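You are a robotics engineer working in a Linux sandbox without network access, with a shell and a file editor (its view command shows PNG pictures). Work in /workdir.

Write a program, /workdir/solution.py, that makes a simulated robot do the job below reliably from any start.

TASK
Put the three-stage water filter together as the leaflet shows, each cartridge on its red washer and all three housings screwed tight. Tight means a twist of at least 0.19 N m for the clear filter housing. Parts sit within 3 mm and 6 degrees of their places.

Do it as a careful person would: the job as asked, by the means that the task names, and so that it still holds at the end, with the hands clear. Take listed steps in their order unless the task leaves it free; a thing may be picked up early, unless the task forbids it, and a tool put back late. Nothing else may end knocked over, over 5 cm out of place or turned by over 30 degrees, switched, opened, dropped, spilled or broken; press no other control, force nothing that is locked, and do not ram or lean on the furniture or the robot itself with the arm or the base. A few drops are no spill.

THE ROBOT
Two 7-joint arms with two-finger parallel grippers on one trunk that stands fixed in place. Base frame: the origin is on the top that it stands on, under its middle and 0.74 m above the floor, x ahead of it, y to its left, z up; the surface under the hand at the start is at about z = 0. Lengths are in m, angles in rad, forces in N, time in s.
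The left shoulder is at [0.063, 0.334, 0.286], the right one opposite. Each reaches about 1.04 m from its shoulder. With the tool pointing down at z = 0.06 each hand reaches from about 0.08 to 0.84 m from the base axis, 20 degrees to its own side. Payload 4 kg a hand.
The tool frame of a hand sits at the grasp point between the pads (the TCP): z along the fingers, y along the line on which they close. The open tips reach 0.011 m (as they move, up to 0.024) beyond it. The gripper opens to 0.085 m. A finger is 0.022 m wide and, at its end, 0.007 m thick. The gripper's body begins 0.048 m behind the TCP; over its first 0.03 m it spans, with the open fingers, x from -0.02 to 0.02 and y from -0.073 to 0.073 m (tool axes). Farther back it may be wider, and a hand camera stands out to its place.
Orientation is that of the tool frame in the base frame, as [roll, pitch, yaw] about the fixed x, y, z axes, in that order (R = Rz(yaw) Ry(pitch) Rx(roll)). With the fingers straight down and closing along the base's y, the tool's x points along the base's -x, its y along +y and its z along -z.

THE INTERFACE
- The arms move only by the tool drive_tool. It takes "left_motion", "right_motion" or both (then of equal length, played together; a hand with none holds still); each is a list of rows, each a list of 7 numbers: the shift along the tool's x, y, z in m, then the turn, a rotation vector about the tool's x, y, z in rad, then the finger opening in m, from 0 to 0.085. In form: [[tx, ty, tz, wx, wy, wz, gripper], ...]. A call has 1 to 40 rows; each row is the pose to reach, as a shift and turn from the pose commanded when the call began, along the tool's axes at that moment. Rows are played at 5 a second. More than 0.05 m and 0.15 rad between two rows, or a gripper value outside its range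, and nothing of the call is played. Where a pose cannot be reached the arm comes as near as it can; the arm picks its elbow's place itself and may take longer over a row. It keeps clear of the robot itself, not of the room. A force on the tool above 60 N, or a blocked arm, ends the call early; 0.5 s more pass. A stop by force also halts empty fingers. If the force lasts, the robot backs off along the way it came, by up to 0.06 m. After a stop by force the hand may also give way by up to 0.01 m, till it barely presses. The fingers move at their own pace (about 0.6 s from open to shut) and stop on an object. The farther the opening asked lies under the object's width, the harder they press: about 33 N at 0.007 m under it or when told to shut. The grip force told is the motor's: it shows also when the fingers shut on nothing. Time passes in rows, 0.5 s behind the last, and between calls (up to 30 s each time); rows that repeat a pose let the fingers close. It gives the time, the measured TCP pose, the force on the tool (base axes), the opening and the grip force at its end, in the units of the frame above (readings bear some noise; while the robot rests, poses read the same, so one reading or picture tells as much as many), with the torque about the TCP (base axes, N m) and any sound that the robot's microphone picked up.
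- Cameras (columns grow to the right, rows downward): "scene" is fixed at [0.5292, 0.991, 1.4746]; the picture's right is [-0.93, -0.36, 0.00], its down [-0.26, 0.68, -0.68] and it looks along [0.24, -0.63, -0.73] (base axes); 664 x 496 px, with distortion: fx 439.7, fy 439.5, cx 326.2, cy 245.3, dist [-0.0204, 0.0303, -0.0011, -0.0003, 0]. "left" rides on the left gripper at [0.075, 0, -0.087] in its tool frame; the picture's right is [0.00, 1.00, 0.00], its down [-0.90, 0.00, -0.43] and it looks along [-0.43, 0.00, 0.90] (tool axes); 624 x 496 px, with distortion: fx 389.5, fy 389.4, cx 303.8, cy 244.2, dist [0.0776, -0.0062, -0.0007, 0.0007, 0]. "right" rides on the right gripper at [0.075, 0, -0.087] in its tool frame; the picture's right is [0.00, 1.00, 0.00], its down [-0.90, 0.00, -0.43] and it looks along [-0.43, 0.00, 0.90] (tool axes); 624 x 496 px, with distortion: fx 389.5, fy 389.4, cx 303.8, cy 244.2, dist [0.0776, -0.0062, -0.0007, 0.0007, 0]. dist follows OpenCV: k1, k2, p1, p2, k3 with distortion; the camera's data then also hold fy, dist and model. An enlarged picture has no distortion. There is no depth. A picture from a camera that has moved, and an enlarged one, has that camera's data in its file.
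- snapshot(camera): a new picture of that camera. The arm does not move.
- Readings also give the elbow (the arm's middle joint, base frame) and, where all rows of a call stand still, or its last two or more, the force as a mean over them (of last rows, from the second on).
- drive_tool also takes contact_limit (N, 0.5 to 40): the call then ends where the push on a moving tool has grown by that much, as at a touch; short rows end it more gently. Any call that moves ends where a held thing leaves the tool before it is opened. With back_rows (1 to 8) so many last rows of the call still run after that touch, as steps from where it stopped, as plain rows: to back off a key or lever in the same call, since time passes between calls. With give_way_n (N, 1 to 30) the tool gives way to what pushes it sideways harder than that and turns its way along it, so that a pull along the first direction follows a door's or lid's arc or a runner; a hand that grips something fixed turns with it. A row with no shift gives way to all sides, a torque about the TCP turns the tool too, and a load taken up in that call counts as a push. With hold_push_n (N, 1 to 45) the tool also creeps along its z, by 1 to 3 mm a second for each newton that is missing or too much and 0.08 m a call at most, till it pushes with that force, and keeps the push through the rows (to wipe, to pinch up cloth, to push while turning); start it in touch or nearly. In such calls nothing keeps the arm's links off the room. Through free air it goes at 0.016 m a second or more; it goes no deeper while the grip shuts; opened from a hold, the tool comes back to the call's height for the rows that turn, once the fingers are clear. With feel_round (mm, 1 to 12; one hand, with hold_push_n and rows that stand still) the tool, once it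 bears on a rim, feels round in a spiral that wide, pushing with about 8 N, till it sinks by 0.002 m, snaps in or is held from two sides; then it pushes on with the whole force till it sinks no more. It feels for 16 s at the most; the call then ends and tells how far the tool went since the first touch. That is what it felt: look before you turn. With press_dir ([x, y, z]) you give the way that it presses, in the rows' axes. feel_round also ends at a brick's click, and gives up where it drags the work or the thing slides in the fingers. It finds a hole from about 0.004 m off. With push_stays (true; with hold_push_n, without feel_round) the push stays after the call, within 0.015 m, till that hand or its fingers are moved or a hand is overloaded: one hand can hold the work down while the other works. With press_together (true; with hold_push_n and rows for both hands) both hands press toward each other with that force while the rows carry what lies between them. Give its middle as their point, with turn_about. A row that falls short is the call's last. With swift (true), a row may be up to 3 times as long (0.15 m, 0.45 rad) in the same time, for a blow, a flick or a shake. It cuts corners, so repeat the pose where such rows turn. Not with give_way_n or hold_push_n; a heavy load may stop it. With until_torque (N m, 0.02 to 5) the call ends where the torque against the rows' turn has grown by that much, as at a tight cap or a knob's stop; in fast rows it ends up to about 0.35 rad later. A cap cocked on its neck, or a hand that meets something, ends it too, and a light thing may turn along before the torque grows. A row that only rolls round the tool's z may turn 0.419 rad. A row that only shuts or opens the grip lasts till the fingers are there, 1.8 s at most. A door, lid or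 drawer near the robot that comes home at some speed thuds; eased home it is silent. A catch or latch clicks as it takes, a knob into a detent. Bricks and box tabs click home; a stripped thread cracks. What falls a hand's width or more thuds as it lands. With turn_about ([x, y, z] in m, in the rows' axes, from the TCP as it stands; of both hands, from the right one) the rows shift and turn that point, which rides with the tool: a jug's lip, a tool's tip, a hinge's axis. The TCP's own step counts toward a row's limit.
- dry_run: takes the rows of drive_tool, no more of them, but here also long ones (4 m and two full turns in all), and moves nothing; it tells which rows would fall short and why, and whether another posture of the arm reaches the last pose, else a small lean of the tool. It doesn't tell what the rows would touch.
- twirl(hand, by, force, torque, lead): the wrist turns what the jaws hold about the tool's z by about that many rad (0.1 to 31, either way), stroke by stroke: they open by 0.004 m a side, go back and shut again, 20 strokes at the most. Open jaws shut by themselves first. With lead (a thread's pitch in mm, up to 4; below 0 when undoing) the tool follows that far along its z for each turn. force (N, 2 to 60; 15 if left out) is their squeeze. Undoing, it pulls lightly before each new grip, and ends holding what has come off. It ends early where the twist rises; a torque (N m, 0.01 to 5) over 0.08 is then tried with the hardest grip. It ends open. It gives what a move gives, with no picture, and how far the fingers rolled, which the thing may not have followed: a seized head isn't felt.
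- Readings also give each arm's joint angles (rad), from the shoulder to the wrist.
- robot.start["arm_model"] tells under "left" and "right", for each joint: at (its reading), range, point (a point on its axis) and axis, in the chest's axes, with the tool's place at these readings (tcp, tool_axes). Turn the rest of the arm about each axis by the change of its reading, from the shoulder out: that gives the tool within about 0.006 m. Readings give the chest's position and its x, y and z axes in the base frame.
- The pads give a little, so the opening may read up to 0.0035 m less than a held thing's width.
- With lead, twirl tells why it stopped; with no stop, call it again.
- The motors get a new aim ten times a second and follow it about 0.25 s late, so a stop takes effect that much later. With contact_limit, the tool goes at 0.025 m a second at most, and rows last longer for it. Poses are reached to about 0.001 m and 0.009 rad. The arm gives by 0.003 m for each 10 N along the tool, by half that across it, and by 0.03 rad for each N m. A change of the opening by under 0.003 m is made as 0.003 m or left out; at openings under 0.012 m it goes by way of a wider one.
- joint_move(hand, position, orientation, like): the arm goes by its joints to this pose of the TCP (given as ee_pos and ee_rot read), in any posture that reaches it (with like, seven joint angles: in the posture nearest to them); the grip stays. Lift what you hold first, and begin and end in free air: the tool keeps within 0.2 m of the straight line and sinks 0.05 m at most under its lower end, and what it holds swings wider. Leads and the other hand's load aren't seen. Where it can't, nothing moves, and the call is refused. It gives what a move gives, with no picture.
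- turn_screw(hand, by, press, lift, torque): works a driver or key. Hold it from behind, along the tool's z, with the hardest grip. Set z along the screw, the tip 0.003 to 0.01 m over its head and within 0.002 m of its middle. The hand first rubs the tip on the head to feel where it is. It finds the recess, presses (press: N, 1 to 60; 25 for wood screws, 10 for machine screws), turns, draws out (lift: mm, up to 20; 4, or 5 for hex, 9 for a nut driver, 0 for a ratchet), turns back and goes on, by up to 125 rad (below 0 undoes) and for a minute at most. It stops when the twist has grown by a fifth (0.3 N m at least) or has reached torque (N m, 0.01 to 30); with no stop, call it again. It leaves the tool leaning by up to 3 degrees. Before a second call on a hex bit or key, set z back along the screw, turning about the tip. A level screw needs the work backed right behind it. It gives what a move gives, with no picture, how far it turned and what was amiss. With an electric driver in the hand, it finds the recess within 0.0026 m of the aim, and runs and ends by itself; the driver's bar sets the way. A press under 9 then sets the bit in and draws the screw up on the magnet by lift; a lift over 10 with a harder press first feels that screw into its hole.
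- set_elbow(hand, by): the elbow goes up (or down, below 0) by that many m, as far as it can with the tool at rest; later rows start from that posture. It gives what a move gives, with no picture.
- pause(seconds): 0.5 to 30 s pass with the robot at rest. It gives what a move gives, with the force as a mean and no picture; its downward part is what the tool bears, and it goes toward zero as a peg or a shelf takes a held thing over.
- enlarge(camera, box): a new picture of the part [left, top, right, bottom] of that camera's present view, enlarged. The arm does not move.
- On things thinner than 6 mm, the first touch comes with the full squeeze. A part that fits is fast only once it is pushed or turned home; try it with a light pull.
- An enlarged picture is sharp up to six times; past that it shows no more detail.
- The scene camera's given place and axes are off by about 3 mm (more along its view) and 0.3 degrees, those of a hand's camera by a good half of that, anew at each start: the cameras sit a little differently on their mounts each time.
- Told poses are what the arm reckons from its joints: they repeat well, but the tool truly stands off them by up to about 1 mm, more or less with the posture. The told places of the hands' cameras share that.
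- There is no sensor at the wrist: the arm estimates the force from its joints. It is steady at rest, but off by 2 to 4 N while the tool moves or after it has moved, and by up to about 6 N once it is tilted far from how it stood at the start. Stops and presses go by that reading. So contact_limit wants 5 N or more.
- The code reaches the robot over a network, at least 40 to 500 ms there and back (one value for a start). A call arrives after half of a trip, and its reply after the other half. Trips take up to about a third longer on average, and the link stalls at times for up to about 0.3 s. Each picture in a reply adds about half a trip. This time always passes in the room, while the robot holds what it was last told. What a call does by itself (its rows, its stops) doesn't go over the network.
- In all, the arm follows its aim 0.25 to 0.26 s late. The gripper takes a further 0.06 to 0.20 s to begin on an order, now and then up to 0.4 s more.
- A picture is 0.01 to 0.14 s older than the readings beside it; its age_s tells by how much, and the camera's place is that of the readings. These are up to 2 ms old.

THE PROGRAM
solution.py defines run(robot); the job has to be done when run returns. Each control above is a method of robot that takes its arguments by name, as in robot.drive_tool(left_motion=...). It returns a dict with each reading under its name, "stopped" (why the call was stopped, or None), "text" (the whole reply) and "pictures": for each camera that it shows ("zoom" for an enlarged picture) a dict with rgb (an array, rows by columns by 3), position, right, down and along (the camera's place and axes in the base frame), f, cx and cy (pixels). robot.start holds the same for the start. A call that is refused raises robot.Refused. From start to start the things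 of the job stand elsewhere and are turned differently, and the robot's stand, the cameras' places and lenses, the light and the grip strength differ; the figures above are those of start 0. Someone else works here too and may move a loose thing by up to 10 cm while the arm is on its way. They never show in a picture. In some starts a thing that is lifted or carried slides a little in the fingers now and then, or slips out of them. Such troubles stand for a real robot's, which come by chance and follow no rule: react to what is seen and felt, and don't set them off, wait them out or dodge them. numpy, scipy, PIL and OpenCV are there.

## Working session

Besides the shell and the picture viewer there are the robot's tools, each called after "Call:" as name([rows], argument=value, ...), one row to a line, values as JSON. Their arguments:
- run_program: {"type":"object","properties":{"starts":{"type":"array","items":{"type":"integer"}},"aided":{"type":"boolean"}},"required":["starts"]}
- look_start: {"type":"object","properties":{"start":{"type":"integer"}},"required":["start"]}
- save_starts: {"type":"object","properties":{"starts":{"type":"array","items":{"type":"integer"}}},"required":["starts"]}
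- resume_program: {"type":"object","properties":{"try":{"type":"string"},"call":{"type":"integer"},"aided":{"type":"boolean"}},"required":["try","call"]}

Start 0 reads:
time: 0.0
left_ee_pos: [0.459, -0.0235, 0.3666]
left_ee_rot: [-3.14, 0.0, 3.141]
left_force: [0.0, 0.0, 0.0]
left_wrist_torque: [0.0, 0.0, 0.0]
left_width: 0.085
left_grip_force: 0.1
left_joint angles: [0.672, 0.555, -0.108, 0.916, 0.058, 1.672, 2.384]
left_elbow: [0.2361, 0.197, 0.644]
right_ee_pos: [0.4722, -0.4125, 0.2655]
right_ee_rot: [-3.141, 0.002, 3.142]
right_force: [0.0, 0.0, 0.0]
right_wrist_torque: [0.0, 0.0, 0.0]
right_width: 0.085
right_grip_force: 0.0
right_joint angles: [0.567, 0.461, 1.14, 1.658, -0.433, 1.304, -2.492]
right_elbow: [0.2271, -0.234, 0.66]
chest position: [-0.0, 0.0, 0.2857]
chest axes: [[1.0, 0.0004, 0.0], [-0.0004, 1.0, 0.0], [0.0, 0.0, 1.0]]
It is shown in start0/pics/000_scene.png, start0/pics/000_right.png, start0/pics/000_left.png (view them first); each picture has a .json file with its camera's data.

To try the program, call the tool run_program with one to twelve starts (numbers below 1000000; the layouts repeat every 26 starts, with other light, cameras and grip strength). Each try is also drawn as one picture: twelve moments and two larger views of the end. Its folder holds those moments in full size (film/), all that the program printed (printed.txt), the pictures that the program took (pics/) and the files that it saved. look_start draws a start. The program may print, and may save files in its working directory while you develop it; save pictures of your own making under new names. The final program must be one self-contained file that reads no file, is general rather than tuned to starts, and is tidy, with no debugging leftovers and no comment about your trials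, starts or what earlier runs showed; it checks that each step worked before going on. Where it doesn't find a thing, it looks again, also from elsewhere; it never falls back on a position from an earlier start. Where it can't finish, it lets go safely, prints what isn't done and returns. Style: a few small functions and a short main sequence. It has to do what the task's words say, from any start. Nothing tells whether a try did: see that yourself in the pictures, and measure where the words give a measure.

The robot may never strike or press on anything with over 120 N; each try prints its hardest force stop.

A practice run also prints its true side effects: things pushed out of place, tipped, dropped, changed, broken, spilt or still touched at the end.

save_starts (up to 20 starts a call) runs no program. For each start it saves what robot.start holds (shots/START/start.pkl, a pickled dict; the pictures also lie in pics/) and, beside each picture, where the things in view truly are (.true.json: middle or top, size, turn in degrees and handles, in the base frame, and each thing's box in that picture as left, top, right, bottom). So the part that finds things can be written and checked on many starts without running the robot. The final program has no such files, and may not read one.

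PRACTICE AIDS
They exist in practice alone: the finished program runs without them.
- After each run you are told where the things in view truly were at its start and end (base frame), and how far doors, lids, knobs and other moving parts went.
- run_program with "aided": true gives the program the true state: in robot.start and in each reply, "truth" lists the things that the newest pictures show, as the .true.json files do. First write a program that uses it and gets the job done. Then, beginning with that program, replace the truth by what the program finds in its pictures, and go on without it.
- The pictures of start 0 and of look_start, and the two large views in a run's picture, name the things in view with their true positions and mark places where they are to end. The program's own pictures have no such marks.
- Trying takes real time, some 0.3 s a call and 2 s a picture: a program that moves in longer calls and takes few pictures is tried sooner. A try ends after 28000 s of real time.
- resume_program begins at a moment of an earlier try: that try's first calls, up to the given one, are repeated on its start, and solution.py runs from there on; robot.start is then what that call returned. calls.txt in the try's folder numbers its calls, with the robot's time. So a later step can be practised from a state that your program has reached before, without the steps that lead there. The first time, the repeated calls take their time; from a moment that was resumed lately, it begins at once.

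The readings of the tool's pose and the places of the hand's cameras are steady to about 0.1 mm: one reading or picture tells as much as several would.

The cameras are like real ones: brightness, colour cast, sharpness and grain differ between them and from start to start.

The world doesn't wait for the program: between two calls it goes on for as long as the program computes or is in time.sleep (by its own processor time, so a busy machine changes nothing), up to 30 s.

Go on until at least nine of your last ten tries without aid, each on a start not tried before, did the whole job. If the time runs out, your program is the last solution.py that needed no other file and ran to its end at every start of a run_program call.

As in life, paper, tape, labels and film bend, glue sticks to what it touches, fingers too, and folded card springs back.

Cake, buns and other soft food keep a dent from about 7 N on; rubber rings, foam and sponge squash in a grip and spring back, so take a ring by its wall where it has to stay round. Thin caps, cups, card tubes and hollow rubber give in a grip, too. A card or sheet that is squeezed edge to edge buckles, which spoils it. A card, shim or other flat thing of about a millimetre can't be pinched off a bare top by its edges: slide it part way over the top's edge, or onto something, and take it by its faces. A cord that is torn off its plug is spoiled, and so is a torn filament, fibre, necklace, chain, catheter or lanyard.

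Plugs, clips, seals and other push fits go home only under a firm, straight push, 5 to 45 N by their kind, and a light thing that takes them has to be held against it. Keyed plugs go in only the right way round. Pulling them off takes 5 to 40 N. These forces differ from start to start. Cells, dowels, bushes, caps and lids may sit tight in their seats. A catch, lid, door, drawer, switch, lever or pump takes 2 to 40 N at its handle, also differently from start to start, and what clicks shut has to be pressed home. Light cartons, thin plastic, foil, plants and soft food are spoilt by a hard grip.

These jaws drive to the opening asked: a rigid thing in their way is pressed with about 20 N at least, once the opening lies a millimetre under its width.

```bash
cd /workdir; ls -laR . | head -50; cat start0/pics/*.json; nproc; free -g; python3 -c "import cv2, scipy, numpy; print(cv2.__version__, scipy.__version__, numpy.__version__)"
```

```text
.:
total 16
drwxr-xr-x  4 agent agent 4096 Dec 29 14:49 .
drwxr-xr-x 22 root  root  4096 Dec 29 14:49 ..
drwxr-xr-x  2 agent agent 4096 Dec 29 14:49 pics
drwxr-xr-x  3 agent agent 4096 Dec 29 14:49 start0

./pics:
total 8
drwxr-xr-x 2 agent agent 4096 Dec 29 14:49 .
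drwxr-xr-x 4 agent agent 4096 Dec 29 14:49 ..

./start0:
total 12
drwxr-xr-x 3 agent agent 4096 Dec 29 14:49 .
drwxr-xr-x 4 agent agent 4096 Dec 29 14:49 ..
drwxr-xr-x 2 agent agent 4096 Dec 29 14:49 pics

./start0/pics:
total 1356
drwxr-xr-x 2 agent agent   4096 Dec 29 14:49 .
drwxr-xr-x 3 agent agent   4096 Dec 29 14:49 ..
-rw-r--r-- 1 agent agent    272 Jan  1  1970 000_left.json
-rw-r--r-- 1 agent agent 431342 Jan  1  1970 000_left.png
-rw-r--r-- 1 agent agent    276 Jan  1  1970 000_right.json
-rw-r--r-- 1 agent agent 458583 Jan  1  1970 000_right.png
-rw-r--r-- 1 agent agent    276 Jan  1  1970 000_scene.json
-rw-r--r-- 1 agent agent 473034 Jan  1  1970 000_scene.png
{"position": [0.3849, -0.0242, 0.4545], "right": [0.0, 1.0, 0.0007], "down": [0.9023, -0.0003, 0.4311], "along": [0.4311, 0.0006, -0.9023], "f": 389.5, "cx": 303.8, "cy": 244.2, "fy": 389.4, "dist": [0.0776, -0.0062, -0.0007, 0.0007, 0], "model": "radial", "age_s": 0.052}{"position": [0.3965, -0.4124, 0.3521], "right": [-0.0002, 1.0, 0.0014], "down": [0.9017, -0.0004, 0.4323], "along": [0.4323, 0.0013, -0.9017], "f": 389.5, "cx": 303.8, "cy": 244.2, "fy": 389.4, "dist": [0.0776, -0.0062, -0.0007, 0.0007, 0], "model": "radial", "age_s": 0.041}{"position": [0.5292, 0.991, 1.4746], "right": [-0.9327, -0.3608, 0.0], "down": [-0.2648, 0.6846, -0.6791], "along": [0.245, -0.6334, -0.734], "f": 439.7, "cx": 326.2, "cy": 245.3, "fy": 439.5, "dist": [-0.0204, 0.0303, -0.0011, -0.0003, 0], "model": "radial", "age_s": 0.067}2
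               total        used        free      shared  buff/cache   available
Mem:               3           0           3           0           0           3
Swap:              0           0           0
4.12.0 1.16.1 2.3.5
```

View /workdir/start0/pics/000_scene.png

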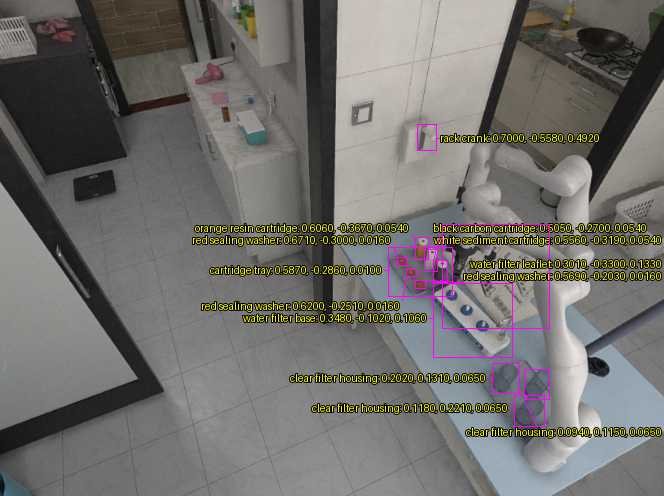

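View /workdir/start0/pics/000_right.png

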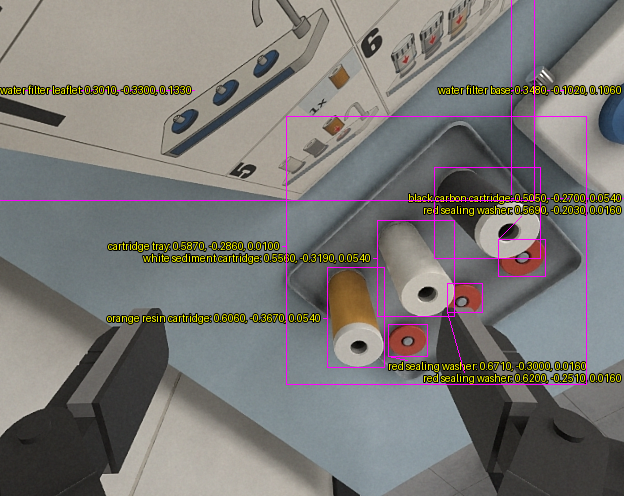

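View /workdir/start0/pics/000_left.png

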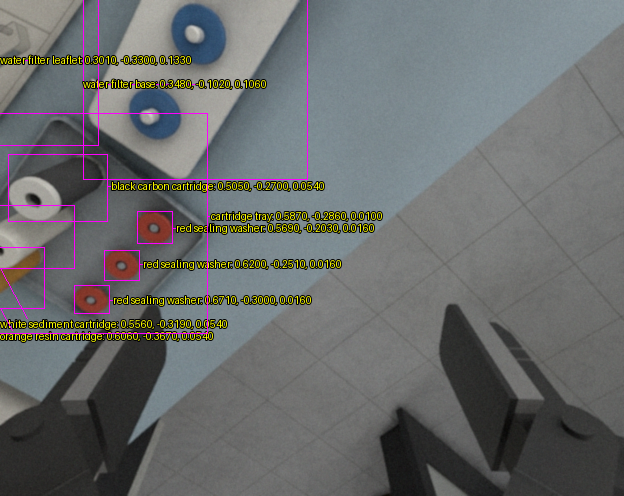

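Call:
save_starts(starts=[0,1,2,3,4,5,6,7,8,9,10,11,12])

```text
shots/0: start.pkl, pics/000_scene.true.json, pics/000_right.true.json, pics/000_left.true.json
shots/1: start.pkl, pics/000_scene.true.json, pics/000_right.true.json, pics/000_left.true.json
shots/2: start.pkl, pics/000_scene.true.json, pics/000_right.true.json, pics/000_left.true.json
shots/3: start.pkl, pics/000_scene.true.json, pics/000_right.true.json, pics/000_left.true.json
shots/4: start.pkl, pics/000_scene.true.json, pics/000_right.true.json, pics/000_left.true.json
shots/5: start.pkl, pics/000_scene.true.json, pics/000_right.true.json, pics/000_left.true.json
shots/6: start.pkl, pics/000_scene.true.json, pics/000_right.true.json, pics/000_left.true.json
shots/7: start.pkl, pics/000_scene.true.json, pics/000_right.true.json, pics/000_left.true.json
shots/8: start.pkl, pics/000_scene.true.json, pics/000_right.true.json, pics/000_left.true.json
shots/9: start.pkl, pics/000_scene.true.json, pics/000_right.true.json, pics/000_left.true.json
shots/10: start.pkl, pics/000_scene.true.json, pics/000_right.true.json, pics/000_left.true.json
shots/11: start.pkl, pics/000_scene.true.json, pics/000_right.true.json, pics/000_left.true.json
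shots/12: start.pkl, pics/000_scene.true.json, pics/000_right.true.json, pics/000_left.true.json
```

Call:
save_starts(starts=[13,14,15,16,17,18,19,20,21,22,23,24,25])

```text
shots/13: start.pkl, pics/000_scene.true.json, pics/000_right.true.json, pics/000_left.true.json
shots/14: start.pkl, pics/000_scene.true.json, pics/000_right.true.json, pics/000_left.true.json
shots/15: start.pkl, pics/000_scene.true.json, pics/000_right.true.json, pics/000_left.true.json
shots/16: start.pkl, pics/000_scene.true.json, pics/000_right.true.json, pics/000_left.true.json
shots/17: start.pkl, pics/000_scene.true.json, pics/000_right.true.json, pics/000_left.true.json
shots/18: start.pkl, pics/000_scene.true.json, pics/000_right.true.json, pics/000_left.true.json
shots/19: start.pkl, pics/000_scene.true.json, pics/000_right.true.json, pics/000_left.true.json
shots/20: start.pkl, pics/000_scene.true.json, pics/000_right.true.json, pics/000_left.true.json
shots/21: start.pkl, pics/000_scene.true.json, pics/000_right.true.json, pics/000_left.true.json
shots/22: start.pkl, pics/000_scene.true.json, pics/000_right.true.json, pics/000_left.true.json
shots/23: start.pkl, pics/000_scene.true.json, pics/000_right.true.json, pics/000_left.true.json
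shots/24: start.pkl, pics/000_scene.true.json, pics/000_right.true.json, pics/000_left.true.json
shots/25: start.pkl, pics/000_scene.true.json, pics/000_right.true.json, pics/000_left.true.json
```

```bash
cd /workdir; ls -R shots/0; cat shots/0/pics/000_scene.true.json; echo; python3 -c "
import pickle
d=pickle.load(open('shots/0/start.pkl','rb'))
for k,v in d.items():
    if k!='pictures': print(k, repr(v)[:3000])
    else: print({c:{kk:(vv if kk!='rgb' else vv.shape) for kk,vv in p.items()} for c,p in v.items()})
"
```

```text
shots/0:
pics
start.pkl

shots/0/pics:
000_left.json
000_left.png
000_left.true.json
000_right.json
000_right.png
000_right.true.json
000_scene.json
000_scene.png
000_scene.true.json
{"time_s": 0.0, "things": [{"name": "water filter base", "centre": [0.348, -0.102, 0.106], "size": [0.32, 0.11, 0.211], "yaw": 143.0, "tilt": 0, "foot_top_z": [0.0, 0.211], "box": [433, 283, 512, 357]}, {"name": "red sealing washer", "centre": [0.671, -0.3, 0.016], "size": [0.04, 0.038, 0.005], "yaw": 136.0, "tilt": 0, "foot_top_z": [0.013, 0.018], "box": [397, 257, 407, 265]}, {"name": "red sealing washer", "centre": [0.62, -0.251, 0.016], "size": [0.04, 0.038, 0.005], "yaw": 136.0, "tilt": 0, "foot_top_z": [0.013, 0.018], "box": [406, 269, 416, 276]}, {"name": "red sealing washer", "centre": [0.569, -0.203, 0.016], "size": [0.04, 0.038, 0.005], "yaw": 136.0, "tilt": 0, "foot_top_z": [0.013, 0.018], "box": [415, 280, 425, 288]}, {"name": "white sediment cartridge", "centre": [0.556, -0.319, 0.054], "size": [0.04, 0.038, 0.1], "yaw": 136.0, "tilt": 0, "foot_top_z": [0.004, 0.104], "box": [424, 249, 437, 271]}, {"name": "black carbon cartridge", "centre": [0.505, -0.27, 0.054], "size": [0.04, 0.038, 0.1], "yaw": 136.0, "tilt": 0, "foot_top_z": [0.004, 0.104], "box":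 [433, 260, 447, 282]}, {"name": "orange resin cartridge", "centre": [0.606, -0.367, 0.054], "size": [0.04, 0.038, 0.1], "yaw": 136.0, "tilt": 0, "foot_top_z": [0.004, 0.104], "box": [415, 237, 428, 259]}, {"name": "clear filter housing", "centre": [0.202, 0.131, 0.065], "size": [0.056, 0.055, 0.122], "yaw": 133.0, "tilt": 0, "foot_top_z": [0.004, 0.126], "box": [492, 363, 519, 393]}, {"name": "clear filter housing", "centre": [0.094, 0.115, 0.065], "size": [0.056, 0.055, 0.122], "yaw": 133.0, "tilt": 0, "foot_top_z": [0.004, 0.126], "box": [524, 369, 549, 399]}, {"name": "clear filter housing", "centre": [0.118, 0.221, 0.065], "size": [0.056, 0.055, 0.122], "yaw": 133.0, "tilt": 0, "foot_top_z": [0.004, 0.126], "box": [514, 395, 544, 426]}, {"name": "water filter leaflet", "centre": [0.301, -0.33, 0.133], "size": [0.42, 0.193, 0.265], "yaw": 133.0, "tilt": 0, "foot_top_z": [0.0, 0.265], "box": [442, 224, 549, 328]}, {"name": "cartridge tray", "centre": [0.587, -0.286, 0.01], "size": [0.22, 0.2, 0.019], "yaw": 136.0, "tilt": 0, "foot_top_z": [0.0, 0.019], "box": [388, 247, 452, 296]}, {"name": "rack crank", "centre": [0.7, -0.558, 0.492], "handles": [[0.686, -0.544, 0.51]], "moves": "turns", "axis": [0.71, -0.71, 0.0], "pivot": [0.717, -0.575, 0.425], "now": 0.0, "shut_open": [0.0, 1080.0], "box": [417, 124, 436, 150]}]}
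stopped None
text 'time: 0.0\nleft_ee_pos: [0.459, -0.0235, 0.3666]\nleft_ee_rot: [-3.14, 0.0, 3.141]\nleft_force: [0.0, 0.0, 0.0]\nleft_wrist_torque: [0.0, 0.0, 0.0]\nleft_width: 0.085\nleft_grip_force: 0.1\nleft_joint angles: [0.672, 0.555, -0.108, 0.916, 0.058, 1.672, 2.384]\nleft_elbow: [0.2361, 0.197, 0.644]\nright_ee_pos: [0.4722, -0.4125, 0.2655]\nright_ee_rot: [-3.141, 0.002, 3.142]\nright_force: [0.0, 0.0, 0.0]\nright_wrist_torque: [0.0, 0.0, 0.0]\nright_width: 0.085\nright_grip_force: 0.0\nright_joint angles: [0.567, 0.461, 1.14, 1.658, -0.433, 1.304, -2.492]\nright_elbow: [0.2271, -0.234, 0.66]\nchest position: [-0.0, 0.0, 0.2857]\nchest axes: [[1.0, 0.0004, 0.0], [-0.0004, 1.0, 0.0], [0.0, 0.0, 1.0]]'
time 0.0
left_ee_pos [0.459, -0.0235, 0.3666]
left_ee_rot [-3.14, 0.0, 3.141]
left_force [0.0, 0.0, 0.0]
left_wrist_torque [0.0, 0.0, 0.0]
left_width 0.085
left_grip_force 0.1
left_joint angles [0.672, 0.555, -0.108, 0.916, 0.058, 1.672, 2.384]
left_elbow [0.2361, 0.197, 0.644]
right_ee_pos [0.4722, -0.4125, 0.2655]
right_ee_rot [-3.141, 0.002, 3.142]
right_force [0.0, 0.0, 0.0]
right_wrist_torque [0.0, 0.0, 0.0]
right_width 0.085
right_grip_force 0.0
right_joint angles [0.567, 0.461, 1.14, 1.658, -0.433, 1.304, -2.492]
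right_elbow [0.2271, -0.234, 0.66]
chest position [-0.0, 0.0, 0.2857]
chest axes [[1.0, 0.0004, 0.0], [-0.0004, 1.0, 0.0], [0.0, 0.0, 1.0]]
{'scene': {'position': array([0.5292, 0.991 , 1.4746]), 'right': array([-0.9327, -0.3608,  0.    ]), 'down': array([-0.2648,  0.6846, -0.6791]), 'along': array([ 0.245 , -0.6334, -0.734 ]), 'f': 439.7, 'cx': 326.2, 'cy': 245.3, 'fy': 439.5, 'dist': array([-0.0204,  0.0303, -0.0011, -0.0003,  0.    ]), 'model': 'radial', 'age_s': 0.067, 'rgb': (496, 664, 3)}, 'right': {'position': array([ 0.3965, -0.4124,  0.3521]), 'right': array([-2.0e-04,  1.0e+00,  1.4e-03]), 'down': array([ 9.017e-01, -4.000e-04,  4.323e-01]), 'along': array([ 0.4323,  0.0013, -0.9017]), 'f': 389.5, 'cx': 303.8, 'cy': 244.2, 'fy': 389.4, 'dist': array([ 0.0776, -0.0062, -0.0007,  0.0007,  0.    ]), 'model': 'radial', 'age_s': 0.041, 'rgb': (496, 624, 3)}, 'left': {'position': array([ 0.3849, -0.0242,  0.4545]), 'right': array([0.e+00, 1.e+00, 7.e-04]), 'down': array([ 9.023e-01, -3.000e-04,  4.311e-01]), 'along': array([ 4.311e-01,  6.000e-04, -9.023e-01]), 'f': 389.5, 'cx': 303.8, 'cy': 244.2, 'fy': 389.4, 'dist': array([ 0.0776, -0.0062, -0.0007,  0.0007,  0.    ]), 'model': 'radial', 'age_s': 0.052, 'rgb': (496, 624, 3)}}
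arm_model {'left': {'at': [0.6716, 0.55484, -0.10891, 0.91647, 0.05725, 1.6715, 2.38377], 'range': [[-3.05433, 3.05433], [-2.19911, 2.19911], [-3.05433, 3.05433], [0.03491, 2.53073], [-3.05433, 3.05433], [-2.04204, 2.04204], [-3.05433, 3.05433]], 'point': [[0.06, 0.33, -0.1283], [0.0633, 0.3342, 0.0], [0.1541, 0.2702, 0.1789], [0.2364, 0.1967, 0.358], [0.3825, 0.0495, 0.3796], [0.4589, -0.0231, 0.3904], [0.4589, -0.0235, 0.223]], 'axis': [[0.0, 0.0, -1.0], [0.6223, 0.7828, 0.0], [0.4124, -0.3278, 0.85], [0.6909, 0.7207, -0.0572], [0.7222, -0.6842, 0.1018], [0.6878, 0.7259, -0.0004], [0.0007, -0.0012, -1.0]], 'slides': [False, False, False, False, False, False, False], 'tcp': [0.459, -0.0236, 0.0809], 'tool_axes': [[-1.0, 0.0006, -0.0007], [0.0006, 1.0, -0.0012], [0.0007, -0.0012, -1.0]]}, 'right': {'at': [0.56793, 0.45989, 1.14005, 1.65841, -0.43197, 1.30306, -2.4925], 'range': [[-3.05433, 3.05433], [-2.19911, 2.19911], [-3.05433, 3.05433], [0.03491, 2.53073], [-3.05433, 3.05433], [-2.04204, 2.04204], [-3.05433, 3.05433]], 'point': [[0.06, -0.33, -0.1283], [0.0629, -0.3345, 0.0], [0.145, -0.2897, 0.1886], [0.2267, -0.2344, 0.3745], [0.3898, -0.351, 0.3171], [0.4713, -0.4126, 0.2893], [0.4717, -0.4126, 0.1218]], 'axis': [[0.0, 0.0, 1.0], [-0.5379, 0.843, 0.0], [-0.3742, -0.2388, -0.8961], [0.4618, 0.79, -0.4033], [-0.7684, 0.5835, 0.2629], [0.6049, 0.7963, 0.0007], [-0.0018, 0.0004, 1.0]], 'slides': [False, False, False, False, False, False, False], 'tcp': [0.472, -0.4126, -0.0202], 'tool_axes': [[-1.0, 0.0005, -0.0018], [0.0005, 1.0, -0.0004], [0.0018, -0.0004, -1.0]]}}
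```

```bash
cd /workdir; cat > /tmp/a.py <<'E'
import json,glob,pickle
import numpy as np
for s in range(26):
    th={}
    seen=[]
    for c in ['scene','left','right']:
        for t in json.load(open(f'shots/{s}/pics/000_{c}.true.json'))['things']:
            k=(t['name'],tuple(t['centre']))
            if k not in th: th[k]=t
    d=pickle.load(open(f'shots/{s}/start.pkl','rb'))
    print('==',s,'L',d['left_ee_pos'],d['left_ee_rot'],'R',d['right_ee_pos'],d['right_ee_rot'],'chest',d['chest position'],d['chest axes'][0],'cam',d['pictures']['scene']['position'])
    for k,t in sorted(th.items()):
        print('   ',t['name'],t['centre'],t.get('size'),t.get('yaw'))
E
python3 /tmp/a.py | head -150
```

```text
== 0 L [0.459, -0.0235, 0.3666] [-3.14, 0.0, 3.141] R [0.4722, -0.4125, 0.2655] [-3.141, 0.002, 3.142] chest [-0.0, 0.0, 0.2857] [1.0, 0.0004, 0.0] cam [0.5292 0.991  1.4746]
    black carbon cartridge [0.505, -0.27, 0.054] [0.04, 0.038, 0.1] 136.0
    cartridge tray [0.587, -0.286, 0.01] [0.22, 0.2, 0.019] 136.0
    clear filter housing [0.094, 0.115, 0.065] [0.056, 0.055, 0.122] 133.0
    clear filter housing [0.118, 0.221, 0.065] [0.056, 0.055, 0.122] 133.0
    clear filter housing [0.202, 0.131, 0.065] [0.056, 0.055, 0.122] 133.0
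    orange resin cartridge [0.606, -0.367, 0.054] [0.04, 0.038, 0.1] 136.0
    rack crank [0.7, -0.558, 0.492] None None
    red sealing washer [0.569, -0.203, 0.016] [0.04, 0.038, 0.005] 136.0
    red sealing washer [0.62, -0.251, 0.016] [0.04, 0.038, 0.005] 136.0
    red sealing washer [0.671, -0.3, 0.016] [0.04, 0.038, 0.005] 136.0
    water filter base [0.348, -0.102, 0.106] [0.32, 0.11, 0.211] 143.0
    water filter leaflet [0.301, -0.33, 0.133] [0.42, 0.193, 0.265] 133.0
    white sediment cartridge [0.556, -0.319, 0.054] [0.04, 0.038, 0.1] 136.0
== 1 L [0.5434, 0.0183, 0.2974] [3.139, 0.0, -3.14] R [0.3478, -0.3008, 0.3498] [3.142, 0.0, -3.141] chest [0.0, -0.0001, 0.2858] [1.0, 0.0, 0.0] cam [-0.7082 -1.4303  1.1833]
    black carbon cartridge [0.225, 0.045, 0.054] [0.04, 0.038, 0.1] -90.0
    clear filter housing [0.19, -0.586, 0.065] [0.056, 0.055, 0.122] -82.0
    clear filter housing [0.27, -0.512, 0.065] [0.056, 0.055, 0.122] -82.0
    housing tray [0.225, -0.518, 0.007] [0.22, 0.2, 0.014] -82.0
    orange resin cartridge [0.225, 0.185, 0.054] [0.04, 0.038, 0.1] -90.0
    red sealing washer [0.132, 0.045, 0.016] [0.04, 0.038, 0.005] -90.0
    red sealing washer [0.132, 0.185, 0.016] [0.04, 0.038, 0.005] -90.0
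    water filter base [0.23, -0.198, 0.106] [0.32, 0.11, 0.211] -93.0
    water filter leaflet [0.491, -0.27, 0.133] [0.42, 0.193, 0.265] -94.0
    white sediment cartridge [0.225, 0.115, 0.054] [0.04, 0.038, 0.1] -90.0
== 2 L [0.5363, 0.0912, 0.2961] [-3.141, 0.0, -3.138] R [0.4343, -0.4521, 0.2981] [3.142, -0.002, -3.142] chest [0.0, -0.0, 0.2858] [1.0, 0.0004, 0.0] cam [-0.9368 -1.9211  0.8694]
    cartridge tray [0.212, 0.115, 0.01] [0.22, 0.2, 0.019] -93.0
    clear filter housing [0.179, -0.575, 0.065] [0.056, 0.055, 0.122] -100.0
    clear filter housing [0.201, -0.453, 0.065] [0.056, 0.055, 0.122] -100.0
    clear filter housing [0.279, -0.53, 0.065] [0.056, 0.055, 0.122] -100.0
    housing tray [0.234, -0.522, 0.007] [0.22, 0.2, 0.014] -100.0
    orange resin cartridge [0.26, 0.183, 0.054] [0.04, 0.038, 0.1] -93.0
    rack crank [0.3, 0.39, 0.492] None None
    red sealing washer [0.161, 0.047, 0.016] [0.04, 0.038, 0.005] -93.0
    red sealing washer [0.164, 0.117, 0.016] [0.04, 0.038, 0.005] -93.0
    water filter base [0.241, -0.188, 0.106] [0.32, 0.11, 0.211] 71.0
    water filter leaflet [0.483, -0.156, 0.133] [0.42, 0.193, 0.265] -96.0
    white sediment cartridge [0.257, 0.113, 0.054] [0.04, 0.038, 0.1] -93.0
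== 3 L [0.4596, 0.0316, 0.3661] [3.14, 0.002, -3.141] R [0.2191, -0.6421, 0.3284] [-3.141, 0.0, -3.141] chest [0.0, -0.0, 0.2859] [1.0, 0.0004, 0.0] cam [-0.5791 -1.4231  1.2215]
    cartridge tray [0.223, 0.106, 0.01] [0.22, 0.2, 0.019] -90.0
    clear filter housing [0.163, -0.45, 0.065] [0.056, 0.055, 0.122] -87.0
    clear filter housing [0.169, -0.574, 0.065] [0.056, 0.055, 0.122] -87.0
    clear filter housing [0.256, -0.507, 0.065] [0.056, 0.055, 0.122] -87.0
    housing tray [0.211, -0.509, 0.007] [0.22, 0.2, 0.014] -87.0
    rack crank [0.3, 0.39, 0.492] None None
    red sealing washer [0.175, 0.106, 0.016] [0.04, 0.038, 0.005] -90.0
    red sealing washer [0.175, 0.176, 0.016] [0.04, 0.038, 0.005] -90.0
    water filter base [0.213, -0.192, 0.106] [0.32, 0.11, 0.211] -91.0
    water filter leaflet [0.472, -0.229, 0.133] [0.42, 0.193, 0.265] -96.0
== 4 L [0.4579, 0.0394, 0.3659] [3.141, 0.0, -3.142] R [0.4995, -0.5445, 0.2994] [-3.141, 0.0, -3.138] chest [-0.0, -0.0001, 0.2858] [1.0, 0.0, 0.0] cam [-0.2647 -0.7879  1.5297]
    black carbon cartridge [0.229, 0.05, 0.054] [0.04, 0.038, 0.1] -89.0
    clear filter housing [0.191, -0.546, 0.065] [0.056, 0.055, 0.122] -92.0
    clear filter housing [0.195, -0.422, 0.065] [0.056, 0.055, 0.122] -92.0
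    clear filter housing [0.283, -0.488, 0.065] [0.056, 0.055, 0.122] -92.0
    housing tray [0.238, -0.486, 0.007] [0.22, 0.2, 0.014] -92.0
    orange resin cartridge [0.226, 0.19, 0.054] [0.04, 0.038, 0.1] -89.0
    red sealing washer [0.133, 0.188, 0.016] [0.04, 0.038, 0.005] -89.0
    red sealing washer [0.134, 0.118, 0.016] [0.04, 0.038, 0.005] -89.0
    red sealing washer [0.136, 0.048, 0.016] [0.04, 0.038, 0.005] -89.0
    water filter base [0.209, -0.193, 0.106] [0.32, 0.11, 0.211] -85.0
    water filter leaflet [0.509, -0.15, 0.133] [0.42, 0.193, 0.265] -89.0
    white sediment cartridge [0.227, 0.12, 0.054] [0.04, 0.038, 0.1] -89.0
== 5 L [0.062, 0.6766, 0.3222] [-3.141, 0.0, 3.142] R [0.3749, 0.0285, 0.3656] [3.141, 0.0, -3.141] chest [-0.0, 0.0001, 0.2859] [1.0, 0.0, 0.0] cam [-1.0905 -0.6394  0.9331]
    black carbon cartridge [0.247, 0.449, 0.054] [0.04, 0.038, 0.1] -90.0
    cartridge tray [0.202, 0.519, 0.01] [0.22, 0.2, 0.019] -90.0
    clear filter housing [0.135, -0.157, 0.065] [0.056, 0.055, 0.122] -90.0
    clear filter housing [0.135, -0.033, 0.065] [0.056, 0.055, 0.122] -90.0
    clear filter housing [0.225, -0.095, 0.065] [0.056, 0.055, 0.122] -90.0
    housing tray [0.18, -0.095, 0.007] [0.22, 0.2, 0.014] -90.0
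    orange resin cartridge [0.247, 0.589, 0.054] [0.04, 0.038, 0.1] -90.0
    rack crank [0.3, 0.79, 0.492] None None
    red sealing washer [0.154, 0.449, 0.016] [0.04, 0.038, 0.005] -90.0
    red sealing washer [0.154, 0.519, 0.016] [0.04, 0.038, 0.005] -90.0
    red sealing washer [0.154, 0.589, 0.016] [0.04, 0.038, 0.005] -90.0
    water filter base [0.231, 0.22, 0.106] [0.32, 0.11, 0.211] 76.0
    water filter leaflet [0.506, 0.249, 0.133] [0.42, 0.193, 0.265] -98.0
    white sediment cartridge [0.247, 0.519, 0.054] [0.04, 0.038, 0.1] -90.0
== 6 L [0.4596, -0.0046, 0.3662] [3.141, 0.002, 3.141] R [0.218, -0.6425, 0.3637] [3.142, 0.0, 3.14] chest [0.0002, 0.0, 0.2858] [1.0, 0.0, 0.0] cam [-0.9536 -1.7496  1.4063]
    black carbon cartridge [0.225, 0.045, 0.054] [0.04, 0.038, 0.1] -90.0
    clear filter housing [0.198, -0.465, 0.065] [0.056, 0.055, 0.122] -89.0
    clear filter housing [0.2, -0.589, 0.065] [0.056, 0.055, 0.122] -89.0
    clear filter housing [0.289, -0.526, 0.065] [0.056, 0.055, 0.122] -89.0
    housing tray [0.244, -0.526, 0.007] [0.22, 0.2, 0.014] -89.0
    orange resin cartridge [0.225, 0.185, 0.054] [0.04, 0.038, 0.1] -90.0
    red sealing washer [0.132, 0.045, 0.016] [0.04, 0.038, 0.005] -90.0
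    red sealing washer [0.132, 0.185, 0.016] [0.04, 0.038, 0.005] -90.0
    water filter base [0.199, -0.177, 0.106] [0.32, 0.11, 0.211] -86.0
    water filter leaflet [0.485, -0.138, 0.133] [0.42, 0.193, 0.265] -100.0
    white sediment cartridge [0.225, 0.115, 0.054] [0.04, 0.038, 0.1] -90.0
== 7 L [0.1685, 0.6626, 0.3641] [3.141, 0.0, 3.141] R [0.3751, 0.0306, 0.3044] [3.141, 0.0, 3.141] chest [-0.0001, 0.0001, 0.2858] [1.0, 0.0, 0.0] cam [-0.1052  0.0126  0.8002]
    black carbon cartridge [0.269, 0.425, 0.054] [0.04, 0.038, 0.1] -96.0
    cartridge tray [0.231, 0.499, 0.01] [0.22, 0.2, 0.019] -96.0
    clear filter housing [0.155, -0.176, 0.065] [0.056, 0.055, 0.122] -97.0
    clear filter housing [0.17, -0.053, 0.065] [0.056, 0.055, 0.122] -97.0
    clear filter housing [0.252, -0.125, 0.065] [0.056, 0.055, 0.122] -97.0
    housing tray [0.207, -0.12, 0.007] [0.22, 0.2, 0.014] -97.0
    orange resin cartridge [0.283, 0.564, 0.054] [0.04, 0.038, 0.1] -96.0
    red sealing washer [0.177, 0.434, 0.016] [0.04, 0.038, 0.005] -96.0
    red sealing washer [0.184, 0.504, 0.016] [0.04, 0.038, 0.005] -96.0
    red sealing washer [0.191, 0.573, 0.016] [0.04, 0.038, 0.005] -96.0
    water filter base [0.202, 0.197, 0.106] [0.32, 0.11, 0.211] -87.0
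    water filter leaflet [0.524, 0.213, 0.133] [0.42, 0.193, 0.265] -94.0
    white sediment cartridge [0.276, 0.494, 0.054] [0.04, 0.038, 0.1] -96.0
== 8 L [0.4596, -0.0074, 0.3659] [-3.142, 0.0, 3.142] R [0.4803, -0.4963, 0.2829] [3.141, 0.0, -3.14] chest [-0.0001, 0.0001, 0.2859] [1.0, 0.0004, 0.0] cam [-1.0738 -1.4016  1.0706]
    black carbon cartridge [0.225, 0.045, 0.054] [0.04, 0.038, 0.1] -90.0
    clear filter housing [0.165, -0.574, 0.065] [0.056, 0.055, 0.122] -102.0
    clear filter housing [0.191, -0.453, 0.065] [0.056, 0.055, 0.122] -102.0
    clear filter housing [0.266, -0.532, 0.065] [0.056, 0.055, 0.122] -102.0
    housing tray [0.222, -0.523, 0.007] [0.22, 0.2, 0.014] -102.0
    orange resin cartridge [0.225, 0.185, 0.054] [0.04, 0.038, 0.1] -90.0
    red sealing washer [0.132, 0.045, 0.016] [0.04, 0.038, 0.005] -90.0
    water filter base [0.224, -0.199, 0.106] [0.32, 0.11, 0.211] -97.0
    water filter leaflet [0.491, -0.18, 0.133] [0.42, 0.193, 0.265] -97.0
    white sediment cartridge [0.225, 0.115, 0.054] [0.04, 0.038, 0.1] -90.0
== 9 L [0.536, 0.0899, 0.2667] [3.141, 0.0, -3.142] R [0.4278, -0.3358, 0.3078] [-3.142, 0.002, -3.141] chest [-0.0001, 0.0001, 0.2859] [1.0, 0.0004, 0.0] cam [-0.5123 -1.1989  0.7538]
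    cartridge tray [0.224, 0.118, 0.01] [0.22, 0.2, 0.019] -90.0
    clear filter housing [0.15, -0.571, 0.065] [0.056, 0.055, 0.122] -93.0
    clear filter housing [0.156, -0.447, 0.065] [0.056, 0.055, 0.122] -93.0
    clear filter housing [0.243, -0.513, 0.065] [0.056, 0.055, 0.122] -93.0
    housing tray [0.198, -0.511, 0.007] [0.22, 0.2, 0.014] -93.0
    orange resin cartridge [0.268, 0.188, 0.054] [0.04, 0.038, 0.1] -90.0
    rack crank [0.3, 0.39, 0.492] None None
    red sealing washer [0.175, 0.187, 0.016] [0.04, 0.038, 0.005] -90.0
    red sealing washer [0.176, 0.047, 0.016] [0.04, 0.038, 0.005] -90.0
    red sealing washer [0.176, 0.117, 0.016] [0.04, 0.038, 0.005] -90.0
    water filter base [0.241, -0.194, 0.106] [0.32, 0.11, 0.211] -105.0
    water filter leaflet [0.512, -0.307, 0.133] [0.42, 0.193, 0.265] -94.0
    white sediment cartridge [0.269, 0.118, 0.054] [0.04, 0.038, 0.1] -90.0
== 10 L [0.4581, 0.0425, 0.3661] [3.141, 0.002, -3.14] R [0.4433, -0.4253, 0.3001] [3.14, 0.002, -3.138] chest [0.0001, 0.0001, 0.2858] [1.0, 0.0004, 0.0] cam [-0.6392 -1.2363  0.5141]
    black carbon cartridge [0.244, 0.03, 0.054] [0.04, 0.038, 0.1] -91.0
    clear filter housing [0.163, -0.57, 0.065] [0.056, 0.055, 0.122] -109.0
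    clear filter housing [0.203, -0.452, 0.065] [0.056, 0.055, 0.122] -109.0
    clear filter housing [0.268, -0.54, 0.065] [0.056, 0.055, 0.122] -109.0
    housing tray [0.226, -0.525, 0.007] [0.22, 0.2, 0.014] -109.0
    orange resin cartridge [0.247, 0.17, 0.054] [0.04, 0.038, 0.1] -91.0
    rack crank [0.3, 0.39, 0.492] None None
    red sealing washer [0.151, 0.032, 0.016] [0.04, 0.038, 0.005] -91.0
    red sealing washer [0.153, 0.102, 0.016] [0.04, 0.038, 0.005] -91.0
    red sealing washer [0.154, 0.172, 0.016] [0.04, 0.038, 0.005] -91.0
    water filter base [0.19, -0.19, 0.106] [0.32, 0.11, 0.211] -90.0
    water filter leaflet [0.518, -0.193, 0.133] [0.42, 0.193, 0.265] -82.0
    white sediment cartridge [0.245, 0.1, 0.054] [0.04, 0.038, 0.1] -91.0
== 11 L [0.5432, -0.0098, 0.2945] [-3.141, 0.0, -3.14] R [0.216, -0.643, 0.3227] [3.141, 0.0, -3.141] chest [0.0001, -0.0, 0.2858] [1.0, 0.0004, 0.0] cam [-1.248  -0.7707  1.4958]
    black carbon cartridge [0.265, 0.033, 0.054] [0.04, 0.038, 0.1] -91.0
    clear filter housing [0.135, -0.557, 0.065] [0.056, 0.055, 0.122] -90.0
    clear filter housing [0.135, -0.433, 0.065] [0.056, 0.055, 0.122] -90.0
    clear filter housing [0.225, -0.495, 0.065] [0.056, 0.055, 0.122] -90.0
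    housing tray [0.18, -0.495, 0.007] [0.22, 0.2, 0.014] -90.0
    orange resin cartridge [0.267, 0.173, 0.054] [0.04, 0.038, 0.1] -91.0
    red sealing washer [0.172, 0.034, 0.016] [0.04, 0.038, 0.005] -91.0Traceback (most recent call last):
  File "/tmp/a.py", line 13, in <module>
    print('   ',t['name'],t['centre'],t.get('size'),t.get('yaw'))
    ~~~~~^^^^^^^^^^^^^^^^^^^^^^^^^^^^^^^^^^^^^^^^^^^^^^^^^^^^^^^^
BrokenPipeError: [Errno 32] Broken pipe
```

```bash
cd /workdir; mkdir -p view; cat > /tmp/b.py <<'E'
import json,glob,pickle,cv2
import numpy as np
for g in range(0,26,9):
    ims=[]
    for s in range(g,min(26,g+9)):
        d=pickle.load(open(f'shots/{s}/start.pkl','rb'))
        im=np.ascontiguousarray(d['pictures']['scene']['rgb'][:,:,::-1])
        im=cv2.resize(im,(664,496))
        cv2.putText(im,str(s),(10,30),0,1,(0,255,255),2)
        ims.append(im)
    while len(ims)<9: ims.append(np.zeros_like(ims[0]))
    cv2.imwrite(f'view/scenes{g}.jpg',np.vstack([np.hstack(ims[i:i+3]) for i in (0,3,6)]))
E
python3 /tmp/b.py
```

```text
(no output)
```

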